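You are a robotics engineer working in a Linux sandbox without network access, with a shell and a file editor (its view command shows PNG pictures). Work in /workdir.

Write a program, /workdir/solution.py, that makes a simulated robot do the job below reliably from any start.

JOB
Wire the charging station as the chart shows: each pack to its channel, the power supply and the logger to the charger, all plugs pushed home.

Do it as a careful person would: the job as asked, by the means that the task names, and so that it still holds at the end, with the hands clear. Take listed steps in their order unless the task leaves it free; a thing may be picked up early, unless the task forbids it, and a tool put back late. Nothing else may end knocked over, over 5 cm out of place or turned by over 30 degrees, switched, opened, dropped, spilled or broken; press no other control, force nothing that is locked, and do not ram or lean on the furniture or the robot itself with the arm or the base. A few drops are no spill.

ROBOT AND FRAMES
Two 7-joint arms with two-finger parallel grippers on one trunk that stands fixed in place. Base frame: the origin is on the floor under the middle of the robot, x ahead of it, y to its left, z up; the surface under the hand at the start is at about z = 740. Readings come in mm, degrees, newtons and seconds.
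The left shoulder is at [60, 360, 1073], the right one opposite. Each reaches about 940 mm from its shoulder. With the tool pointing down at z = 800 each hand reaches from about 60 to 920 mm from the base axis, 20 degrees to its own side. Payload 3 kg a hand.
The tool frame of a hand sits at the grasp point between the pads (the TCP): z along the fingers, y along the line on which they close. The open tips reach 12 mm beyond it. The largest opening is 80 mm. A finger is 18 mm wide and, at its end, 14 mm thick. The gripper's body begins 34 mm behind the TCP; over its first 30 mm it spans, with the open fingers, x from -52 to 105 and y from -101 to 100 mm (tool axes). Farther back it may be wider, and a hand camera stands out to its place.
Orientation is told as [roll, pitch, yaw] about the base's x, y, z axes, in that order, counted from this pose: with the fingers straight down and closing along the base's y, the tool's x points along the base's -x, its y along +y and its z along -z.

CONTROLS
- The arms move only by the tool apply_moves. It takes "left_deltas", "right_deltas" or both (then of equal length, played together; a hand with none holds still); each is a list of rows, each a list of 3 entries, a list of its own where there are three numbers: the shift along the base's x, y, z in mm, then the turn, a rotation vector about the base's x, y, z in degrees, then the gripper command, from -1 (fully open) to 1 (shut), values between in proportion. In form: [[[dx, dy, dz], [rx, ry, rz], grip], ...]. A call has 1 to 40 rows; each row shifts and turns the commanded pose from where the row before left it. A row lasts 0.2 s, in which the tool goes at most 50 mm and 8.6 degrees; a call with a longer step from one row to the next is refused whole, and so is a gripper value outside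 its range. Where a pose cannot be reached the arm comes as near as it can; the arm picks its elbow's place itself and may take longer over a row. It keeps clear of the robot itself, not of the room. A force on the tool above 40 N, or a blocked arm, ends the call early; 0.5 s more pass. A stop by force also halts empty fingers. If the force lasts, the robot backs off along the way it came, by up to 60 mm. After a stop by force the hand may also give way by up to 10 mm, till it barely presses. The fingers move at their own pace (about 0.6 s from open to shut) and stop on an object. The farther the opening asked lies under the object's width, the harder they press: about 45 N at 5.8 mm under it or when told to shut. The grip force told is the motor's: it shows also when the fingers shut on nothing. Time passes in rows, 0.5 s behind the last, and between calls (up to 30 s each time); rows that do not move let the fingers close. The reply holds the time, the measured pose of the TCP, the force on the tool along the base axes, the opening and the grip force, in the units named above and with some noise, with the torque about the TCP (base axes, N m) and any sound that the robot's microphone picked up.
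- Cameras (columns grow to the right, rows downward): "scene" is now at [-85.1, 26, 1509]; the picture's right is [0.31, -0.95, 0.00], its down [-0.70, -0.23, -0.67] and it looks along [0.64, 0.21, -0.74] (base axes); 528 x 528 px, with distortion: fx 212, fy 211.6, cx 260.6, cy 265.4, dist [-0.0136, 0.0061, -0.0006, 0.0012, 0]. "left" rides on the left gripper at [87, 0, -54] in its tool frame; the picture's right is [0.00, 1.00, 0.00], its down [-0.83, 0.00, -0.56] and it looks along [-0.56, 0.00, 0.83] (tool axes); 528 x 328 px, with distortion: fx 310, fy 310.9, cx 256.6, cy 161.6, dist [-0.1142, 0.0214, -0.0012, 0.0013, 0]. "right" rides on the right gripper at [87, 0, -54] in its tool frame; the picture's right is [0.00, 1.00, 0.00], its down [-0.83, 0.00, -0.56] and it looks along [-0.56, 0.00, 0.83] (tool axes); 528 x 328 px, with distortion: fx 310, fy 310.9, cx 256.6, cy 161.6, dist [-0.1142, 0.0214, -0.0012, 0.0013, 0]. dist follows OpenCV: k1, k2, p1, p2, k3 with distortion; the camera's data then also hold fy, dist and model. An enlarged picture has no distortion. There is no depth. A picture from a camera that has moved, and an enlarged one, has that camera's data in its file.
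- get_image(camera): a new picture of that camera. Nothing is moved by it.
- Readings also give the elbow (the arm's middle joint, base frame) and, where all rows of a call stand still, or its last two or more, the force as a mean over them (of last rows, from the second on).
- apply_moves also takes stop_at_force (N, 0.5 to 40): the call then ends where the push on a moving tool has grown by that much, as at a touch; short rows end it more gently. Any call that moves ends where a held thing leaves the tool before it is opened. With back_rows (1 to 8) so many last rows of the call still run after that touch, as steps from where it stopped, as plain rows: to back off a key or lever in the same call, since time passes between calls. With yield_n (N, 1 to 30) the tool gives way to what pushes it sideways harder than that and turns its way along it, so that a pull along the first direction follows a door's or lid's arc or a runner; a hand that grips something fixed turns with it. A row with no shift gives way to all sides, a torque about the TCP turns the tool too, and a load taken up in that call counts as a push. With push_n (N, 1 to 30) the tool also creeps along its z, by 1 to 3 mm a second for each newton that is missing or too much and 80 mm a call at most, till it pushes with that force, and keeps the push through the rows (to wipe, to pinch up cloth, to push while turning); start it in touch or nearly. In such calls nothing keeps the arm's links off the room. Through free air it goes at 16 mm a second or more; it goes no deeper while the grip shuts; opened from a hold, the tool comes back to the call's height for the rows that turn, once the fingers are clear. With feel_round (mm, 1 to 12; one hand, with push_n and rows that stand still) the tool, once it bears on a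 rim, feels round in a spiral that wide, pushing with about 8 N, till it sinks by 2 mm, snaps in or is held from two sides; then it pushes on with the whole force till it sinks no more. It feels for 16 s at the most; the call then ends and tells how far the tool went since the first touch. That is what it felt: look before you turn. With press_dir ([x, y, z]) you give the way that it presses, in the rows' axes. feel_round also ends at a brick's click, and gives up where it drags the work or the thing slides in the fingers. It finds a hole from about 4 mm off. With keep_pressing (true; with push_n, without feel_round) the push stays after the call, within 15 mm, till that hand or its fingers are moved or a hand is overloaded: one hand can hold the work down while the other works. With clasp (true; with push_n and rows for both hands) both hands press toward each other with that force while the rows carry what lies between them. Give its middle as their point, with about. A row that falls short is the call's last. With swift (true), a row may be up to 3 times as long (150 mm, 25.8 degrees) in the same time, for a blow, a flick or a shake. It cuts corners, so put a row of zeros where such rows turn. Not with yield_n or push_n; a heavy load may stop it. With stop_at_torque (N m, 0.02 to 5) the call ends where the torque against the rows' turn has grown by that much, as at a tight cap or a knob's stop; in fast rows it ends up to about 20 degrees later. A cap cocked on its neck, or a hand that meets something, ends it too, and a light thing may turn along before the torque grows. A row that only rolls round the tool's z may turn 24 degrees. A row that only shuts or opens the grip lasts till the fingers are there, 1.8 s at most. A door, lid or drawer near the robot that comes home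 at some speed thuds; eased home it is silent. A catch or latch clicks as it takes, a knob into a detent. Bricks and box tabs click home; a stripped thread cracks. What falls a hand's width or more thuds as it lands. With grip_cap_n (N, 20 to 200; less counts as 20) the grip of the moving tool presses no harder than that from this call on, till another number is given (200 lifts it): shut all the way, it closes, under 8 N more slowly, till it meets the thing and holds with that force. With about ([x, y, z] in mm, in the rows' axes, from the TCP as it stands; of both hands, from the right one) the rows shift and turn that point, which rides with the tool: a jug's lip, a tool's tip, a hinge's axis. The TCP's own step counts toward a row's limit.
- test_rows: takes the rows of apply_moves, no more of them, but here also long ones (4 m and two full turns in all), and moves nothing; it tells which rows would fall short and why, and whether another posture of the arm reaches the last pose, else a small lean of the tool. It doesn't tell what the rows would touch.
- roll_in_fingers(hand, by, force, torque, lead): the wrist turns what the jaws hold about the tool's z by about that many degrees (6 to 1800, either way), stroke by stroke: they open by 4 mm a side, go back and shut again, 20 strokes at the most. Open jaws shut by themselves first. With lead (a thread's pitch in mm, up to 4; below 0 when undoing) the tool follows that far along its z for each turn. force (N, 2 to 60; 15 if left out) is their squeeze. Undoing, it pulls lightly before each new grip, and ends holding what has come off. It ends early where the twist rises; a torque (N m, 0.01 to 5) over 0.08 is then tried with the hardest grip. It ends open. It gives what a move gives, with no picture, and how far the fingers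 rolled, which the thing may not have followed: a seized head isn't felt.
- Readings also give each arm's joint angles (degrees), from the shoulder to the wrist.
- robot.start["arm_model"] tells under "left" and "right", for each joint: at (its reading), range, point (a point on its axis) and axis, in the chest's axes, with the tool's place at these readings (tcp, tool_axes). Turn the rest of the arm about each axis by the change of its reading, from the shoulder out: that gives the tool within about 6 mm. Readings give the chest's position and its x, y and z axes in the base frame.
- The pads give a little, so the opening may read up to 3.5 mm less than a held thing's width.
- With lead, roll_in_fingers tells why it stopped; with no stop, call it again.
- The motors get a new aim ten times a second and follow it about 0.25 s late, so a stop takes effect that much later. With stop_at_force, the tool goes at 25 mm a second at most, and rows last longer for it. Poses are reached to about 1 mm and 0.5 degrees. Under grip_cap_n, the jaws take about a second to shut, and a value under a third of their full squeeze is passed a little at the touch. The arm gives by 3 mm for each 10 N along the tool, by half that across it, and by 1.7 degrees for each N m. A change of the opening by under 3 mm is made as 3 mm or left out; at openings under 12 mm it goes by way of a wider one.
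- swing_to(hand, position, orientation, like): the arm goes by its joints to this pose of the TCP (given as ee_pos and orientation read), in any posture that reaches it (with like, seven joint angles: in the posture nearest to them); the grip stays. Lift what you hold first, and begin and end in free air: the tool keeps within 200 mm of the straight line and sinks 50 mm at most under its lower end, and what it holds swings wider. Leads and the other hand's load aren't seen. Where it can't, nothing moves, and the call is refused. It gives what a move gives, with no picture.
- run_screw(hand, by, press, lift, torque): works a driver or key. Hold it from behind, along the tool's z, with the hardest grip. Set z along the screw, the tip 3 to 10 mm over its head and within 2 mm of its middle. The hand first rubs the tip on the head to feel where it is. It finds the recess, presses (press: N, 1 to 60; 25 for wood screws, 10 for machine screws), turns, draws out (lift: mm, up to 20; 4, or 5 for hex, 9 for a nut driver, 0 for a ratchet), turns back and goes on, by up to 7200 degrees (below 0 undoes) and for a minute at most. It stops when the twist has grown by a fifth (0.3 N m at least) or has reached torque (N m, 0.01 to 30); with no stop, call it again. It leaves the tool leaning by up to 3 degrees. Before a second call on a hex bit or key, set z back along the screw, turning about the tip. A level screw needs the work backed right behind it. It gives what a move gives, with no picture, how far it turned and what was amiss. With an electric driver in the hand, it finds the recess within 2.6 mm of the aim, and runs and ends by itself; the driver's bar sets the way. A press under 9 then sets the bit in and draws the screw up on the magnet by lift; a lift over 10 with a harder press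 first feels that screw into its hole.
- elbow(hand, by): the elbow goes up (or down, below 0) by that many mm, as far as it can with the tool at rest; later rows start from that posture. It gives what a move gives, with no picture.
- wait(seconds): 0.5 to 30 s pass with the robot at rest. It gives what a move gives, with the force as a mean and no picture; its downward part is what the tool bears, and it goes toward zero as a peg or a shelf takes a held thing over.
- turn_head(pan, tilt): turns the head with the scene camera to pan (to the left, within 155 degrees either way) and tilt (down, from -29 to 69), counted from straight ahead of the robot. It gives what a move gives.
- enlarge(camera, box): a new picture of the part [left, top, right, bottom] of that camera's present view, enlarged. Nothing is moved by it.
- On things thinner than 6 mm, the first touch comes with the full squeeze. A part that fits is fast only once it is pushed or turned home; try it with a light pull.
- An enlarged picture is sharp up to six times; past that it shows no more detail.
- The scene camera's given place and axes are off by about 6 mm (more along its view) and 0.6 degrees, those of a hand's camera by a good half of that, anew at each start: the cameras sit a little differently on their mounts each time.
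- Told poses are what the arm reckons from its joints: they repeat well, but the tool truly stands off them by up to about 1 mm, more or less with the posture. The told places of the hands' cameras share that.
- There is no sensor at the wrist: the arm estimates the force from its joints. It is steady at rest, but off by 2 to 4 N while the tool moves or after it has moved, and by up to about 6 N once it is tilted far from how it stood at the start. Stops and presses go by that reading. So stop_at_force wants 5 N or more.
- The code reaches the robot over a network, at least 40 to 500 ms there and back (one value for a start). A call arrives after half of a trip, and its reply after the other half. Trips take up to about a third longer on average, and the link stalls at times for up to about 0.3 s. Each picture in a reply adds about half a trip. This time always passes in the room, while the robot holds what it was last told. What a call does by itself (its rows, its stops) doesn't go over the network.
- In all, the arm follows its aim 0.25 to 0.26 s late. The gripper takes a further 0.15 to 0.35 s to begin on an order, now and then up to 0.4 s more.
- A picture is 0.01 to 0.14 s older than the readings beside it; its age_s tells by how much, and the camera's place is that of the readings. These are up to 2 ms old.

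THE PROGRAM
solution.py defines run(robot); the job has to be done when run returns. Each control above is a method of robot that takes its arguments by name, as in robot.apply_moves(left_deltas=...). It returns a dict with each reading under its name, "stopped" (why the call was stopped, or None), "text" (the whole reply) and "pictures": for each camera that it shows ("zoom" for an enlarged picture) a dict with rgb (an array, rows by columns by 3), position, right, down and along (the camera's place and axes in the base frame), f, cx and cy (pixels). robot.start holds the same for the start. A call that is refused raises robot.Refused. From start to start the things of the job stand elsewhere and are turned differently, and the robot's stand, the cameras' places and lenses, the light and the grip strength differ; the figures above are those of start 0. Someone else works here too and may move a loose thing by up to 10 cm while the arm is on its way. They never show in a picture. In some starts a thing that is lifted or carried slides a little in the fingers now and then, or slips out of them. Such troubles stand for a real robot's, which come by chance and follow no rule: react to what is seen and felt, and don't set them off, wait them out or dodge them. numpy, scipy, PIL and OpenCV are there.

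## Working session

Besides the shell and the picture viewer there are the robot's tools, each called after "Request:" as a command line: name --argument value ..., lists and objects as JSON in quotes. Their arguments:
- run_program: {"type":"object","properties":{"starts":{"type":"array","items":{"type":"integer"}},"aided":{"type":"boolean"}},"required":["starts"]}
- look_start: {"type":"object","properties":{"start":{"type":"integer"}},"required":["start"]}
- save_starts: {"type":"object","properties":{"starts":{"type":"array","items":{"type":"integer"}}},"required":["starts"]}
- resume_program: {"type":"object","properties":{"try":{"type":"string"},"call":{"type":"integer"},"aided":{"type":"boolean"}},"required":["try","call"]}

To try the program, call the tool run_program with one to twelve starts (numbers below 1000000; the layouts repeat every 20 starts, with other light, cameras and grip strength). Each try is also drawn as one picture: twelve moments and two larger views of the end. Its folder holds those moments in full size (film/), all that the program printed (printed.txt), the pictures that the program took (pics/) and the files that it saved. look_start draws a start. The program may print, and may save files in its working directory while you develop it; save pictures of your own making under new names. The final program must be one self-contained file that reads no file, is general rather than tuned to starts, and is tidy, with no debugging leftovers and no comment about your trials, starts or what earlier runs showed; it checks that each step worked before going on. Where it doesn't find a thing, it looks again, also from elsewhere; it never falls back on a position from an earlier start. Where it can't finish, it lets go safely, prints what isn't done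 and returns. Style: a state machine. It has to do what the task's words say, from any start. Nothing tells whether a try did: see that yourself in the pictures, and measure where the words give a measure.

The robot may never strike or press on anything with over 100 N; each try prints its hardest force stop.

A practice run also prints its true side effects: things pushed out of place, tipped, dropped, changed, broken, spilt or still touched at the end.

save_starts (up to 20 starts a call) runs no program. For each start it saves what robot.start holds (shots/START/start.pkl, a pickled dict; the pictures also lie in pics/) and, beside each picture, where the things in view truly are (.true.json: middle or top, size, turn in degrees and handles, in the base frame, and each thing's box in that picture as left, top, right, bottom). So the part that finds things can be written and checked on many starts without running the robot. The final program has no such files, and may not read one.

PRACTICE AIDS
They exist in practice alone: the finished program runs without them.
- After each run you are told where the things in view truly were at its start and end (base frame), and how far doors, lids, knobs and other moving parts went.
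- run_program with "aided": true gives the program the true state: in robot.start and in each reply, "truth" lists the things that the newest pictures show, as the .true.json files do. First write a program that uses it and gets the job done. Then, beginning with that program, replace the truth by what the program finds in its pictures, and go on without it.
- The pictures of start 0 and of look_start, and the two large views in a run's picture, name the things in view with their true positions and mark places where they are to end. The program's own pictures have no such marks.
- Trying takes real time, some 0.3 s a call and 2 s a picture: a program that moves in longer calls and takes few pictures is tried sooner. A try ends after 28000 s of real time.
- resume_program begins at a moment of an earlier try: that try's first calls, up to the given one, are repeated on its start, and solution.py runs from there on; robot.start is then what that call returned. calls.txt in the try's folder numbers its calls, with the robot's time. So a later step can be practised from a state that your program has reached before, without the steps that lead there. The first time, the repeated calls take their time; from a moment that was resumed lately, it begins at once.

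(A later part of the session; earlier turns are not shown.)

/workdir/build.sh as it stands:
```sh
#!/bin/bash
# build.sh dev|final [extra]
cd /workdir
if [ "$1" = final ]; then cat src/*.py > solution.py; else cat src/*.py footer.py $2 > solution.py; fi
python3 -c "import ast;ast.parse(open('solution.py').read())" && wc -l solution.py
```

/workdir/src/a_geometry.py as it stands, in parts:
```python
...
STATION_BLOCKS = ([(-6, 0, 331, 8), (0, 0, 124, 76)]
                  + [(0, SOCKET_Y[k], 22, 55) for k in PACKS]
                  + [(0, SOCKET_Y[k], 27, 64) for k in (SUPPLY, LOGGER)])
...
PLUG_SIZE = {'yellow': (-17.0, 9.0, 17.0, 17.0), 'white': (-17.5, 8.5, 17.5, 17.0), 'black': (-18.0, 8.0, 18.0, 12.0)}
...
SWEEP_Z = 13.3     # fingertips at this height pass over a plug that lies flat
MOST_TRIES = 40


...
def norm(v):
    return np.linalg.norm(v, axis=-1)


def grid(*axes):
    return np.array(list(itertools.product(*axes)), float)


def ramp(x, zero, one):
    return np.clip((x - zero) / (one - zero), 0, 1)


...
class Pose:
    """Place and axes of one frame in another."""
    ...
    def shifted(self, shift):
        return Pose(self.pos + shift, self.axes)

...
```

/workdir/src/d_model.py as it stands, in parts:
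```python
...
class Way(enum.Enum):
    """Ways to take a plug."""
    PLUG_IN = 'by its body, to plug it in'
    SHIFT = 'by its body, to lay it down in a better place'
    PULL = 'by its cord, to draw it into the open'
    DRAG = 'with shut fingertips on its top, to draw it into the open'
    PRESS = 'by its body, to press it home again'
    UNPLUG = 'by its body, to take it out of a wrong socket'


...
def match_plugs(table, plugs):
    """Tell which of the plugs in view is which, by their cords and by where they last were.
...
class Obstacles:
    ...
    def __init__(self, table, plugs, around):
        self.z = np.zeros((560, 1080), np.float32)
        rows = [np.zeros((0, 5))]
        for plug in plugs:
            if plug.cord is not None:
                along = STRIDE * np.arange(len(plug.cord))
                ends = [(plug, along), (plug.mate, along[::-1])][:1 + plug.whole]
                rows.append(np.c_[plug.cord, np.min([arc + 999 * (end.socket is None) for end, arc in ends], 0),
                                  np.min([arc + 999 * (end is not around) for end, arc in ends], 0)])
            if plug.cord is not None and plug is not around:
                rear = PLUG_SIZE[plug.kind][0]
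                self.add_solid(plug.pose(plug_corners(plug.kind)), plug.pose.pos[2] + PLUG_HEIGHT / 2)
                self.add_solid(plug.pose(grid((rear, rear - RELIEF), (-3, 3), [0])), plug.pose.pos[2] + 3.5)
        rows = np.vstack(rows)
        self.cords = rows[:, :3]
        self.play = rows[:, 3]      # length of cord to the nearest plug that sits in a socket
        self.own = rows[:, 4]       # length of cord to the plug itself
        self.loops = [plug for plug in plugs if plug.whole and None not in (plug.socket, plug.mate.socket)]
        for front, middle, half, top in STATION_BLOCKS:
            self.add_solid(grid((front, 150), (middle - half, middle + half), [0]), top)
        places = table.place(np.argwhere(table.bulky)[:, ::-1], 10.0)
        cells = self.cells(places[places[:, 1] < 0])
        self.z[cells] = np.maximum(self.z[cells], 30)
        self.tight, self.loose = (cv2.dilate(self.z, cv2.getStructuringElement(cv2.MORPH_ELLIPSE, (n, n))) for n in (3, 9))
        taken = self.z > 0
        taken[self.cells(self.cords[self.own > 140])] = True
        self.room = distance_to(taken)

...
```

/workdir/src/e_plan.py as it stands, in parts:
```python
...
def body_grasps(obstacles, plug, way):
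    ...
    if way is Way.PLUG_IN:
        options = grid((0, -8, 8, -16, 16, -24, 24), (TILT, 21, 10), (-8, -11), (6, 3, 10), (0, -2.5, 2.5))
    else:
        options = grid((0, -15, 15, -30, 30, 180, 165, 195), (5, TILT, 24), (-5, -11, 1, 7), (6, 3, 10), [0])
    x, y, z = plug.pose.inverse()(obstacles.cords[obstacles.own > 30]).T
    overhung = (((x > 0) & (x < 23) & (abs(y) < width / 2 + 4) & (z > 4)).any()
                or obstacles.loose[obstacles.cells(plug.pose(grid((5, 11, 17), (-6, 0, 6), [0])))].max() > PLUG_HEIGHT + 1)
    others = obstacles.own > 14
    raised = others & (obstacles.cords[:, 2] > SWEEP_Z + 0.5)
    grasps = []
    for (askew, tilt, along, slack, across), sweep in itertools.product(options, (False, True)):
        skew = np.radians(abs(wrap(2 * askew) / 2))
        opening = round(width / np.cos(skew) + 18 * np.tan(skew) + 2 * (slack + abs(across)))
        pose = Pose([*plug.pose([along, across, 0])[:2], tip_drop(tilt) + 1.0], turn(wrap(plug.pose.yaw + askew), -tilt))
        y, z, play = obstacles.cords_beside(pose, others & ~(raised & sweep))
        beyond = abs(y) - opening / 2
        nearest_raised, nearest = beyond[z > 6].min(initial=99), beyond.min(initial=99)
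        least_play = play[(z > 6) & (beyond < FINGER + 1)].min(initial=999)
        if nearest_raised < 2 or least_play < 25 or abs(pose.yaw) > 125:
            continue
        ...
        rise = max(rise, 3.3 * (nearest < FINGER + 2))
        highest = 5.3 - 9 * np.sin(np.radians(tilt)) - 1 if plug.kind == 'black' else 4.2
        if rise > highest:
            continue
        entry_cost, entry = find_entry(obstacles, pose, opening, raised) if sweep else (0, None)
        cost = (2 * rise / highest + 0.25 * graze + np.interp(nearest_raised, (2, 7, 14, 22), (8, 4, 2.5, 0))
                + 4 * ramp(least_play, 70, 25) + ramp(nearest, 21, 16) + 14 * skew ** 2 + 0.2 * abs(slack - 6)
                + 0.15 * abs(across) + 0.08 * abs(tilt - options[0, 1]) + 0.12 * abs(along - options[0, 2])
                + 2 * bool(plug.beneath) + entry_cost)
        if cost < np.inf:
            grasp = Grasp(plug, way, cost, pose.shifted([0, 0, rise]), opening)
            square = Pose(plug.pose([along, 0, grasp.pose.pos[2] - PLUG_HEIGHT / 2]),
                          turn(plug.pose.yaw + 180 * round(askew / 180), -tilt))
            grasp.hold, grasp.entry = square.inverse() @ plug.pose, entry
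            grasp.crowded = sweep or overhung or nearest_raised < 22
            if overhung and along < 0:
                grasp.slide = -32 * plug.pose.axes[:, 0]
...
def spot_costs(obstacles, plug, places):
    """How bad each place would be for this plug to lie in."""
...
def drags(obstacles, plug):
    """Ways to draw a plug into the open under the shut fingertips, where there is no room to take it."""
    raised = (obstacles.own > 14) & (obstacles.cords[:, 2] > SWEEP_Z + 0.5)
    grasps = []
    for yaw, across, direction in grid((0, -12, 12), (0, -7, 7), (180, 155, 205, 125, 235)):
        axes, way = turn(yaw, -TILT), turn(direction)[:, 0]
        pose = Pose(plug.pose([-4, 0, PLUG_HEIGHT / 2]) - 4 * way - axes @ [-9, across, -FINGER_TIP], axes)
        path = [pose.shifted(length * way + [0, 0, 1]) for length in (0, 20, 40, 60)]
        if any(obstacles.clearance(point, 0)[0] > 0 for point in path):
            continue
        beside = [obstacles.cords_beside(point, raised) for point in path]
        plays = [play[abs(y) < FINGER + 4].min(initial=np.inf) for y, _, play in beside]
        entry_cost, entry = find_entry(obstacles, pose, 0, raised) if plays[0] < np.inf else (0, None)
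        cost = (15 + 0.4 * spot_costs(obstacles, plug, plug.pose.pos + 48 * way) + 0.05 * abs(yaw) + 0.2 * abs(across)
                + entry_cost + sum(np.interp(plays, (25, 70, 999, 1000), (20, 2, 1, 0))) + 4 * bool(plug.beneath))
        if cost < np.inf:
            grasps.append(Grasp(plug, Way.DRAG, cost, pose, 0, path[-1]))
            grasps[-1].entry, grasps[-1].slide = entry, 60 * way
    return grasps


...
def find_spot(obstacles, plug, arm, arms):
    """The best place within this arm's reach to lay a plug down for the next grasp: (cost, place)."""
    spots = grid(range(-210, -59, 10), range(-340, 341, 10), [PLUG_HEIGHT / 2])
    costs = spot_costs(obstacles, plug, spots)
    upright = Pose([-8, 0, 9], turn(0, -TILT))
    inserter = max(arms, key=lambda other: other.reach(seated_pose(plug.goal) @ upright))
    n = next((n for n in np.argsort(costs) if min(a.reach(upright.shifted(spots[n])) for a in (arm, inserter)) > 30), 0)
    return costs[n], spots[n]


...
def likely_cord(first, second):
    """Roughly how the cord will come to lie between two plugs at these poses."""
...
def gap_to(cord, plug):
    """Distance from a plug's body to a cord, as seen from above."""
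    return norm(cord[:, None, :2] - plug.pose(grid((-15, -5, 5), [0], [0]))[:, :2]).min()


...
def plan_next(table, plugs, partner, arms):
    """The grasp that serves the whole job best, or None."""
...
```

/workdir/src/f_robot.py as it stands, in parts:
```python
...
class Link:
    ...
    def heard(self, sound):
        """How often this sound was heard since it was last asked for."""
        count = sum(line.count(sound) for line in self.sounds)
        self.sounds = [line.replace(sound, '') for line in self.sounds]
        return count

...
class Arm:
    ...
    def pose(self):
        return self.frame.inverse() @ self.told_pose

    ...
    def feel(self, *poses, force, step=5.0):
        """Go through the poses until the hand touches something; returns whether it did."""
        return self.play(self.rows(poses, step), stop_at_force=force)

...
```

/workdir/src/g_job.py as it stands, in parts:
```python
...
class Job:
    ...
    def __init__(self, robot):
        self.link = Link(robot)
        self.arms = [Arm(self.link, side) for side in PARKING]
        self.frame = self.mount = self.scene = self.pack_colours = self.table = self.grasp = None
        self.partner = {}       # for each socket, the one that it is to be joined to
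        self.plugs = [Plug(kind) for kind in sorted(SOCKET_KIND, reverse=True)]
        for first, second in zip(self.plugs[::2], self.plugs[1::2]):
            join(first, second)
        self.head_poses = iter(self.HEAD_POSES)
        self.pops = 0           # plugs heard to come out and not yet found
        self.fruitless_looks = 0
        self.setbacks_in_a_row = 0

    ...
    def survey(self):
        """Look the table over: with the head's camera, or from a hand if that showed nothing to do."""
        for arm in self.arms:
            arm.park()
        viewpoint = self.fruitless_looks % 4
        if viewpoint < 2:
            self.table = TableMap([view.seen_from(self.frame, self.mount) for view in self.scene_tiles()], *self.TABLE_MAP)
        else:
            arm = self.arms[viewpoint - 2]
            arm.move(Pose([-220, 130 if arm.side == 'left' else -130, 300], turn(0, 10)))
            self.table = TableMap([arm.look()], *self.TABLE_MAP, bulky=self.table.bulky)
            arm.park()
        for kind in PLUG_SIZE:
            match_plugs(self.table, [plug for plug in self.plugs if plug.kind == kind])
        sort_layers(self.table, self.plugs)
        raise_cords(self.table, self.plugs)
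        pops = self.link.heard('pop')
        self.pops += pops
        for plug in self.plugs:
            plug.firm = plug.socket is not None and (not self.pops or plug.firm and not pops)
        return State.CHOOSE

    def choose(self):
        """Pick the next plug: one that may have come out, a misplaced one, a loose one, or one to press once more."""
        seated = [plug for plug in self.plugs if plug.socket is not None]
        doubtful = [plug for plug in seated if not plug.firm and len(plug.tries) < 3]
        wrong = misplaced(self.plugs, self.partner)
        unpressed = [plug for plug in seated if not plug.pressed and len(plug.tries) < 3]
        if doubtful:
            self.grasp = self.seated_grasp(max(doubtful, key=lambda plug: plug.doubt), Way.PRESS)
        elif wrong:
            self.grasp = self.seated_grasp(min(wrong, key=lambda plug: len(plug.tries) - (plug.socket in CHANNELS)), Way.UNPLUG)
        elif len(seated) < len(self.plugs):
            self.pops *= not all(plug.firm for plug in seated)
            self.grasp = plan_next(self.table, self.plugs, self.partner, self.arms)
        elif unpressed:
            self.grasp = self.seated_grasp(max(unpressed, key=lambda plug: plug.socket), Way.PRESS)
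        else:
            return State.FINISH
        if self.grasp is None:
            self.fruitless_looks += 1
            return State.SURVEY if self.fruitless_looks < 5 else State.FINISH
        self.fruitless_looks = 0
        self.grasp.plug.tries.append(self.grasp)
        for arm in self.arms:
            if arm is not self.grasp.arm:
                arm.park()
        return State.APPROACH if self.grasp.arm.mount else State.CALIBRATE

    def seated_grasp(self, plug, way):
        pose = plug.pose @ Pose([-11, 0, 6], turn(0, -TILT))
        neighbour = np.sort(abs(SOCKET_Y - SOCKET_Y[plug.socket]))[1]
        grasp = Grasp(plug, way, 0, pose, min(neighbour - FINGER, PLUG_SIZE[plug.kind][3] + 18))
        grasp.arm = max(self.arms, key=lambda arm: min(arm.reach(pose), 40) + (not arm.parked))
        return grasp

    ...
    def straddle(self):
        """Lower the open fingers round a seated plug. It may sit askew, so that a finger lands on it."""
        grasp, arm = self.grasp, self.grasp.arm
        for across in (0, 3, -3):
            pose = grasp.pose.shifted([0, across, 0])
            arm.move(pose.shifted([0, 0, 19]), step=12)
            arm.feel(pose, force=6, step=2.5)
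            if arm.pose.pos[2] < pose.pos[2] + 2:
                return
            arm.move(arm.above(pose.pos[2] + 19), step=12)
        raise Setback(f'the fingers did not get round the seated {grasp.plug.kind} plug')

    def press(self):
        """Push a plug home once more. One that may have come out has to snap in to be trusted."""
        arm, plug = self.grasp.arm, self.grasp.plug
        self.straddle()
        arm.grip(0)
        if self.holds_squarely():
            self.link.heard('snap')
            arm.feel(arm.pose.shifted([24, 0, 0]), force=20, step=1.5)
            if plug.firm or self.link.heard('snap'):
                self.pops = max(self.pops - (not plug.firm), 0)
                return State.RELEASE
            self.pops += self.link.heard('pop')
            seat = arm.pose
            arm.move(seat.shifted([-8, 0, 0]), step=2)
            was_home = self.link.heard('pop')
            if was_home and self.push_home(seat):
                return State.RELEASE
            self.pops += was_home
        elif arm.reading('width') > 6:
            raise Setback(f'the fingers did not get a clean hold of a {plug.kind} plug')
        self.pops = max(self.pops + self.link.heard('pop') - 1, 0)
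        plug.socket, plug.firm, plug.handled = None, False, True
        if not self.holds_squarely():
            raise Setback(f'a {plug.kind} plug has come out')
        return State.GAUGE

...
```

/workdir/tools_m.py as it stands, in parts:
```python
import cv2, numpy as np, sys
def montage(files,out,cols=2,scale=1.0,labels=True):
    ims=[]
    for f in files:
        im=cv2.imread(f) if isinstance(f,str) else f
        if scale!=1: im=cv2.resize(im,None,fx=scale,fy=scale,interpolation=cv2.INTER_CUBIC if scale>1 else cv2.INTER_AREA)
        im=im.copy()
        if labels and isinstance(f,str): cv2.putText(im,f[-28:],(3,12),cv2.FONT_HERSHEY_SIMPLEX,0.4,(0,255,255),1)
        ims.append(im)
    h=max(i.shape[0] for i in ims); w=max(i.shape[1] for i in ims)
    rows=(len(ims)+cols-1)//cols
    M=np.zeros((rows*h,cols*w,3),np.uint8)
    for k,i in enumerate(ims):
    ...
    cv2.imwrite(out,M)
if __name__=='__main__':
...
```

View /workdir/tmp/m.png

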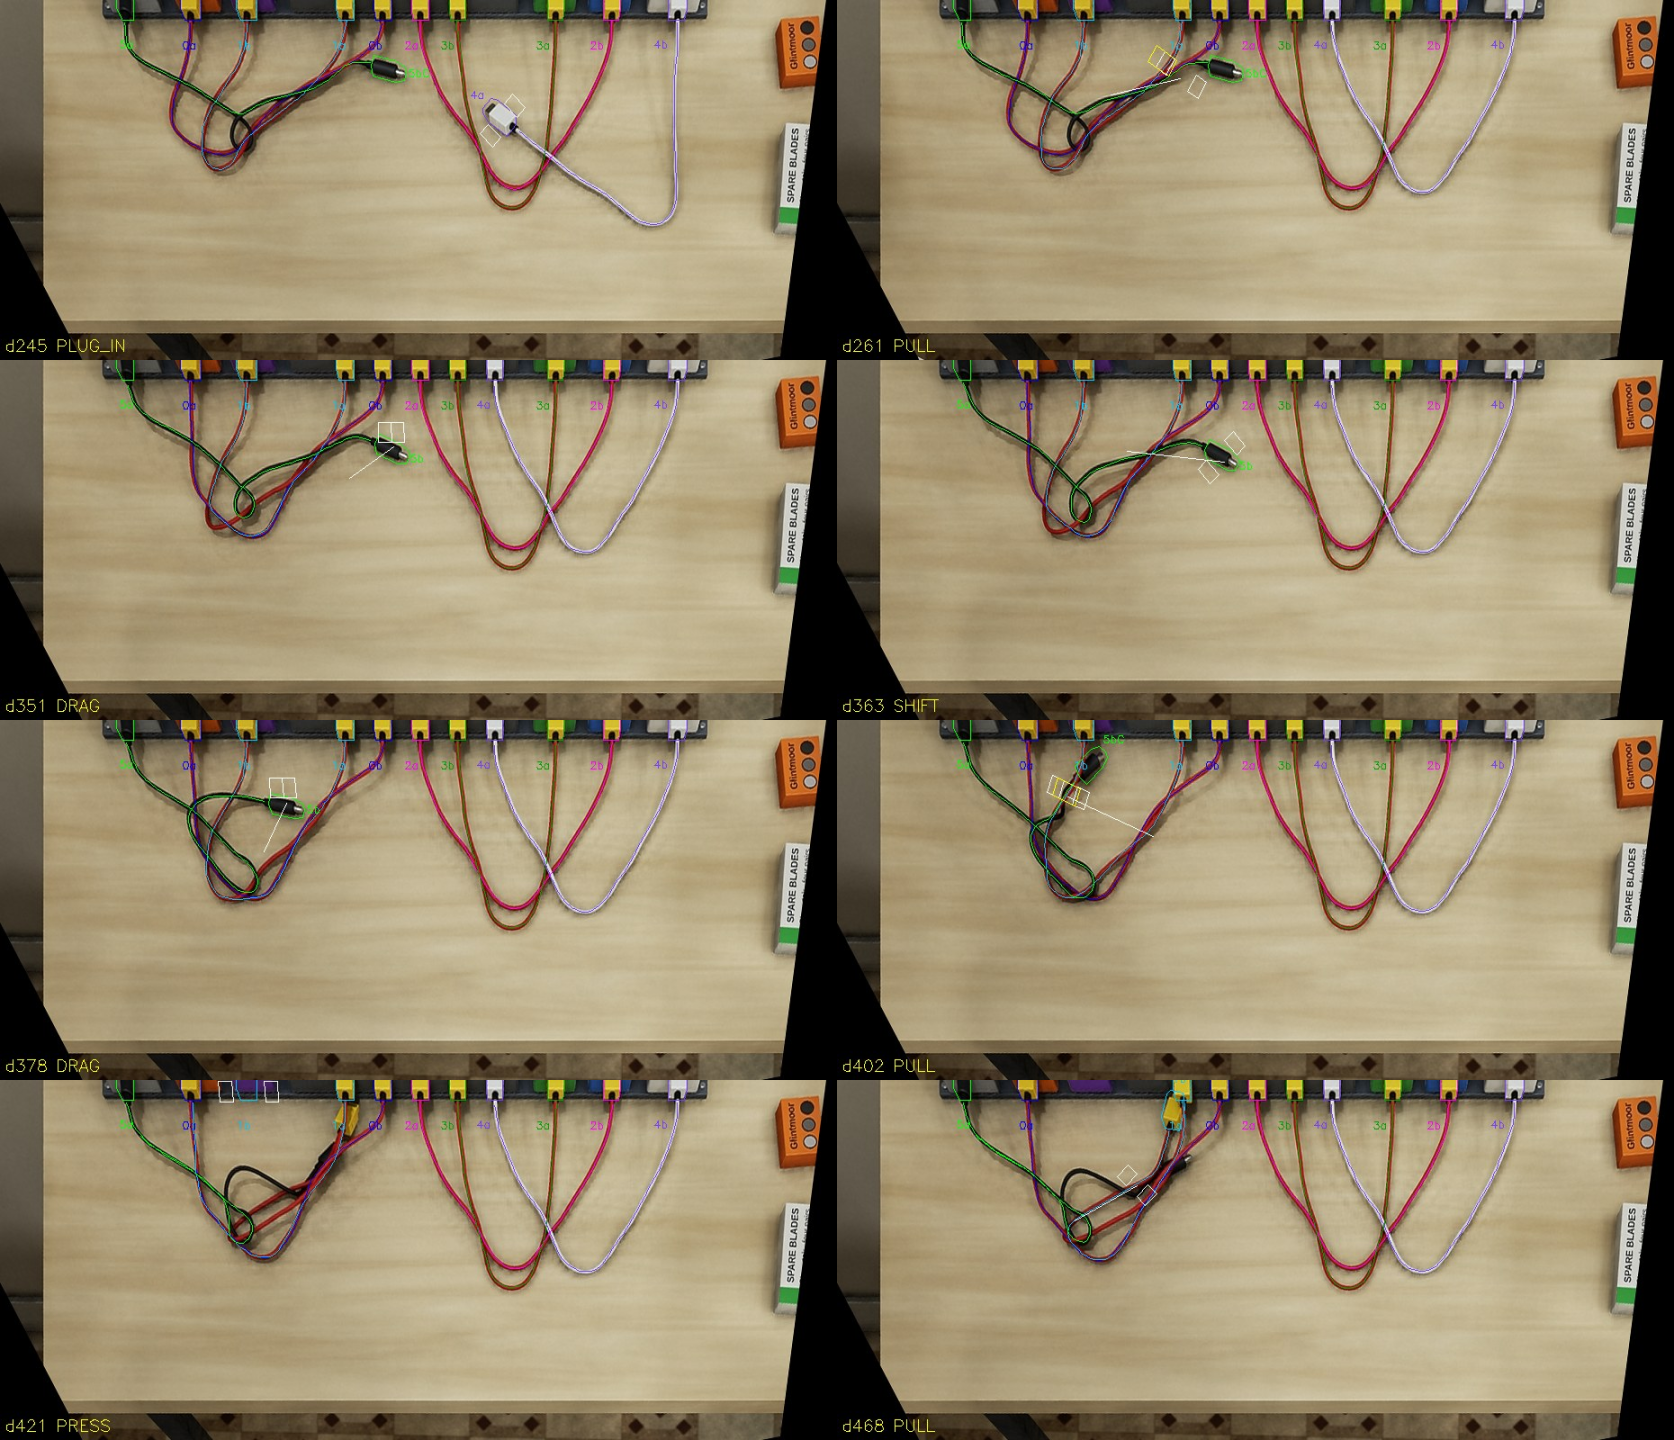

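```bash
cd /workdir && python3 - <<'E'
p='src/g_job.py'; s=open(p).read()
def rep(a,b):
    global s
    assert s.count(a)==1,(s.count(a),a)
    s=s.replace(a,b)
rep('''        for kind in PLUG_SIZE:
            match_plugs(''','''        for plug in self.plugs:
            if plug.socket is not None and not plug.firm and len(plug.tries) >= MOST_PRESSES:
                self.count_as_loose(plug)
        for kind in PLUG_SIZE:
            match_plugs(''')
rep('''        doubtful = [plug for plug in seated if not plug.firm and len(plug.tries) < 3]
''','''        doubtful = [plug for plug in seated if not plug.firm]
''')
rep('''not plug.pressed and len(plug.tries) < 3]''','''not plug.pressed and len(plug.tries) < MOST_PRESSES]''')
rep('''            self.pops *= not all(plug.firm for plug in seated)
            self.grasp = plan_next(self.table, self.plugs, self.partner, self.arms)
''','''            self.pops = 0
            self.grasp = self.make_room(seated) or plan_next(self.table, self.plugs, self.partner, self.arms)
''')
rep('''    def seated_grasp(self, plug, way):''','''    def make_room(self, seated):
        """For a plug that resists all tries, take out the seated plug that is most in its way."""
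        for plug in self.plugs:
            if plug.socket is None and plug.pose and (len(plug.tries) >= PATIENCE or self.fruitless_looks > 3):
                gaps = {other: gap_to(np.vstack([other.pose.pos, other.cord[:40]]), plug) for other in seated}
                if gaps and min(gaps.values()) < 35:
                    plug.tries = []
                    return self.seated_grasp(min(gaps, key=gaps.get), Way.UNPLUG)
        return None

    def count_as_loose(self, plug):
        self.pops = max(self.pops + self.link.heard('pop') - 1, 0)
        plug.socket, plug.firm, plug.handled, plug.tries = None, False, True, []

    def seated_grasp(self, plug, way):''')
rep('''        self.pops = max(self.pops + self.link.heard('pop') - 1, 0)
        plug.socket, plug.firm, plug.handled = None, False, True
        if not self.holds''','''        self.count_as_loose(plug)
        if not self.holds''')
rep('''        for across in (0, 3, -3):''','''        for across in (0, 3, -3, 8, -8):''')
rep('''            if arm.pose.pos[2] < pose.pos[2] + 2:
                return
''','''            if arm.pose.pos[2] < pose.pos[2] + 2:
                if across:
                    arm.feel(grasp.pose, force=8, step=2)
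                return
''')
open(p,'w').write(s)

p='src/a_geometry.py'; s=open(p).read()
rep("MOST_TRIES = 40\n","MOST_TRIES = 40    # on one loose plug\nPATIENCE = 7       # tries on a loose plug before a seated one is taken out to make room\nMOST_PRESSES = 3   # tries on a seated plug\n")
open(p,'w').write(s)

p='src/e_plan.py'; s=open(p).read()
rep('''    raised = others & (obstacles.cords[:, 2] > SWEEP_Z + 0.5)
    grasps = []
''','''    raised = others & (obstacles.cords[:, 2] > SWEEP_Z + 0.5)
    vain_sweeps = sum(old.entry is not None and norm(old.pose.pos - plug.pose.pos) < 50 for old in plug.tries)
    grasps = []
''')
rep('''+ 2 * bool(plug.beneath) + entry_cost)''','''+ 2 * bool(plug.beneath) + entry_cost + 7 * sweep * min(vain_sweeps, 2))''')
rep('''    for yaw, across, direction in grid((0, -12, 12), (0, -7, 7), (180, 155, 205, 125, 235)):
''','''    for yaw, across, direction, length in grid((0, -12, 12), (0, -7, 7), (180, 155, 205, 125, 235, 95, 265), (60, 36)):
''')
rep('''        path = [pose.shifted(length * way + [0, 0, 1]) for length in (0, 20, 40, 60)]''','''        path = [pose.shifted(share * length * way + [0, 0, 1]) for share in np.linspace(0, 1, 4)]''')
rep('''        cost = (15 + 0.4 * spot_costs(obstacles, plug, plug.pose.pos + 48 * way) + 0.05 * abs(yaw) + 0.2 * abs(across)
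''','''        cost = (12 + 0.5 * spot_costs(obstacles, plug, plug.pose.pos + 0.8 * length * way) + 0.05 * abs(yaw) + 0.2 * abs(across)
''')
rep("entry, 60 * way","entry, length * way")
rep('''    costs = spot_costs(obstacles, plug, spots)
''','''    costs = spot_costs(obstacles, plug, spots)
    for n in np.flatnonzero(costs < costs.min() + 10) if obstacles.lying else ():
        cord = likely_cord(Pose(spots[n], np.eye(3)), plug.mate.pose)[:30]
        costs[n] += 10 * ramp(min(gap_to(cord, other) for other in obstacles.lying), 40, 15)
''')
open(p,'w').write(s)

p='src/d_model.py'; s=open(p).read()
rep('''        for front, middle, half, top in STATION_BLOCKS:''','''        self.lying = [plug for plug in plugs if plug.pose and plug.socket is None and plug not in (around, around.mate)]
        for front, middle, half, top in STATION_BLOCKS:''')
rep("UNPLUG = 'by its body, to take it out of a wrong socket'","UNPLUG = 'by its body, to take it out of its socket'")
open(p,'w').write(s)
E
./build.sh dev; cat t12.py; grep -n "STRIDE =" src/*.py
```

```text
2127 solution.py
# re-plan at saved moments: t12.py 013_44:180 ...
from dev import *
import sys,os,types
from tools_m import montage
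S=types.ModuleType('S'); exec(compile(open('solution.py').read(),'/workdir/solution.py','exec'),S.__dict__)
S.Arm.park=lambda s:None; os.chdir('tmp/o'); fs=[]
for k,a in enumerate(sys.argv[1:]):
    tag,n=a.split(':'); job=S.Job(S._Proxy(types.SimpleNamespace(start={},Refused=Exception))); S._JOB[0]=job
    restore(S,tag,int(n),job); job.link.robot.n=k; t=time.time()
    for kind in S.PLUG_SIZE: S.match_plugs(job.table,[p for p in job.plugs if p.kind==kind])
    S.sort_layers(job.table,job.plugs); S.raise_cords(job.table,job.plugs); t1=time.time()
    for arm in job.arms: arm.mount=arm.mount or S.small_pose(np.zeros(6))
    S.Arm.parked=True
    job.choose(); S.print(a,'time %.1f %.1f'%(t1-t,time.time()-t1)); fs.append('d%03d_survey.jpg'%k)
montage(fs[:8],'../m.png',2,0.9,False)
print(''.join(l for l in open('log.txt') if not l.startswith(('CHOOSE','    0a')) or '=' in l))
src/c_leads.py:4:STRIDE = 4.0
```

```bash
cd /workdir && sed -i "s/start={},/start={'left_joint angles':[0]*7,'right_joint angles':[0]*7},/" t12.py && grep -n "def restore" -A22 dev.py | cut -c1-220; python3 t12.py 026_107:136 026_107:214 026_107:297 026_107:311 026_107:325 026_89:261 026_89:378 026_89:402 | cut -c1-200
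```

```text
23:def restore(S,tag,n,job=None):
24-    """Job with the table and plugs as at CHOOSE after call n (re-matched from the saved state)."""
25-    import types
26-    d=run_dir(tag); st=pickle.load(open(d+'/states.pkl','rb'))[n]; P=pic_files(d)
27-    job=job or S.Job(types.SimpleNamespace(start={},Refused=Exception))
28-    job.frame,job.mount=S.Pose(*st['frame']),S.Pose(*st['mount'])
29-    for a,(f,m) in zip(job.arms,st['arms']): a.frame=S.Pose(*f); a.mount=m and S.Pose(*m)
30-    cs=sorted(c for c in P if c<=n); cs=[c for c in cs if 'zoom' in P[c] and c-1 in P and 'zoom' in P[c-1]]
31-    c=cs[-1]
32-    job.table=S.TableMap([S.View(picfile(P[k])).seen_from(job.frame,job.mount) for k in(c-1,c)],(-380,20),(-480,450),1.0)
33-    if 'mate' not in st['plugs'][0]: st['plugs']=st['plugs'][:8]+st['plugs'][10:]+st['plugs'][8:10]
34-    for p,q in zip(job.plugs,st['plugs']):
35-        p.pose=q['pose'] and S.Pose(*q['pose']); p.socket=q['socket']; p.goal=q['goal']; p.seen=q['seen']; p.firm=p.socket is not None
36-    if 'mate' in st['plugs'][0]:
37-        for p,q in zip(job.plugs,st['plugs']): p.mate=job.plugs[q['mate']]
38-    job.partner={a:b for p in[(2,4),(1,5),(10,6),(9,7),(0,3),(11,8)] for a,b in(p,p[::-1])}
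39-    return job
    rank 1b>5:29.1 2a>7:31.5 2b>10:33.0 4a>8:33.5 4b>11:40.2 3b>6:50.6
    -> 1b yellow PLUG_IN goal 5 left cost 4.2 [-66.7 177.9  14.9] yaw 12 tilt 15 open 29   ENTRY [-1.7  7.8  0. ]
026_107:136 time 1.6 0.3
    rank 1b>5:41.3 2b>9:41.3 3b>6:56.0 3a>10:64.4
    -> 2b yellow PULL goal 9 left cost 8.8 [-199.  -133.3   12.4] yaw -67 tilt -0 open 13 [-289.9 -185.8   12.4]  
026_107:214 time 1.5 1.5
    rank 1b>5:6.5
    -> 1b yellow PLUG_IN goal 5 left cost 4.4 [-65.7 194.8  14.9] yaw 21 tilt 15 open 32   ENTRY [-0.7  1.9  0. ]
026_107:297 time 1.5 0.2
    rank 1b>5:11.8
    -> 1b yellow PLUG_IN goal 5 left cost 4.6 [-66.2 183.1  14.9] yaw 13 tilt 15 open 32   ENTRY [-1.8  7.8  0. ]
026_107:311 time 1.6 0.2
    rank 1b>5:9.4
    -> 1b yellow PLUG_IN goal 5 left cost 7.9 [-59.3 154.1  14.4] yaw 9 tilt 10 open 29  SLIDE ENTRY [-3.4 21.7  0. ]
026_107:325 time 1.5 0.8
    rank 5b>3:8.8
    -> 5b black PULL goal 3 left cost 28.7 [-65.1  69.2  14. ] yaw -37 tilt 12 open 30 [-83.3 147.1  14. ]  ENTRY [15.6 20.8  0. ]
026_89:261 time 1.5 0.7
    rank 5b>3:2.4
    -> 5b black DRAG goal 3 left cost 13.2 [-70.  132.2  25.9] yaw 0 tilt 15 open 0 [-102.6  147.4   26.9] SLIDE 
026_89:378 time 1.6 0.9
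    rank 5b>3:9.5
    -> 5b black PULL goal 3 left cost 19.7 [-62.7 194.6  14. ] yaw -25 tilt 12 open 17 [-107.1   99.5   14. ]  ENTRY [0.9 1.8 0. ]
026_89:402 time 1.6 0.7
```

View /workdir/tmp/m.png

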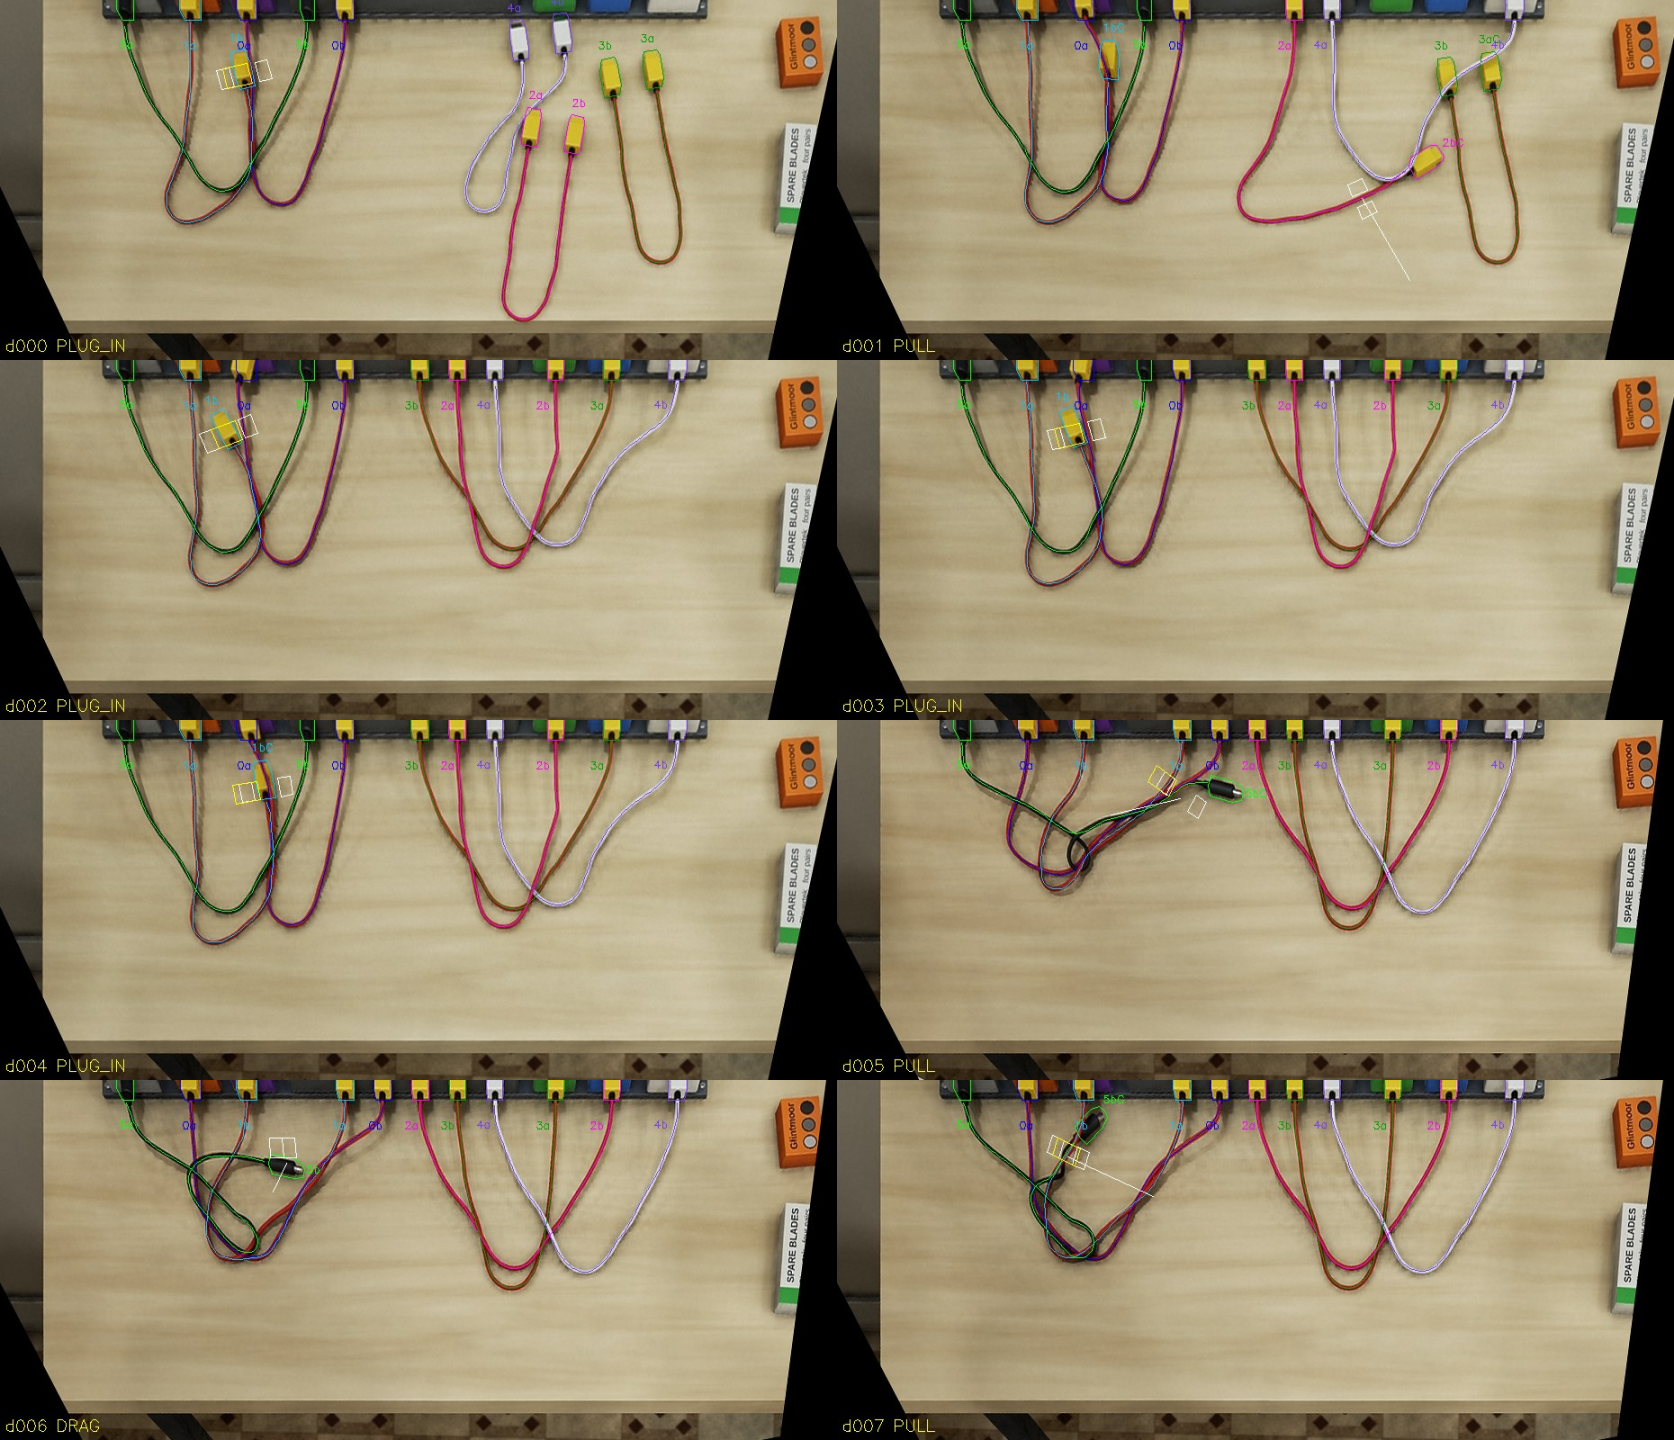

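```bash
cd /workdir && printf '\n\nPATIENCE = 2\n' > x_pat.py && ./build.sh dev x_pat.py
```

```text
2130 solution.py
```

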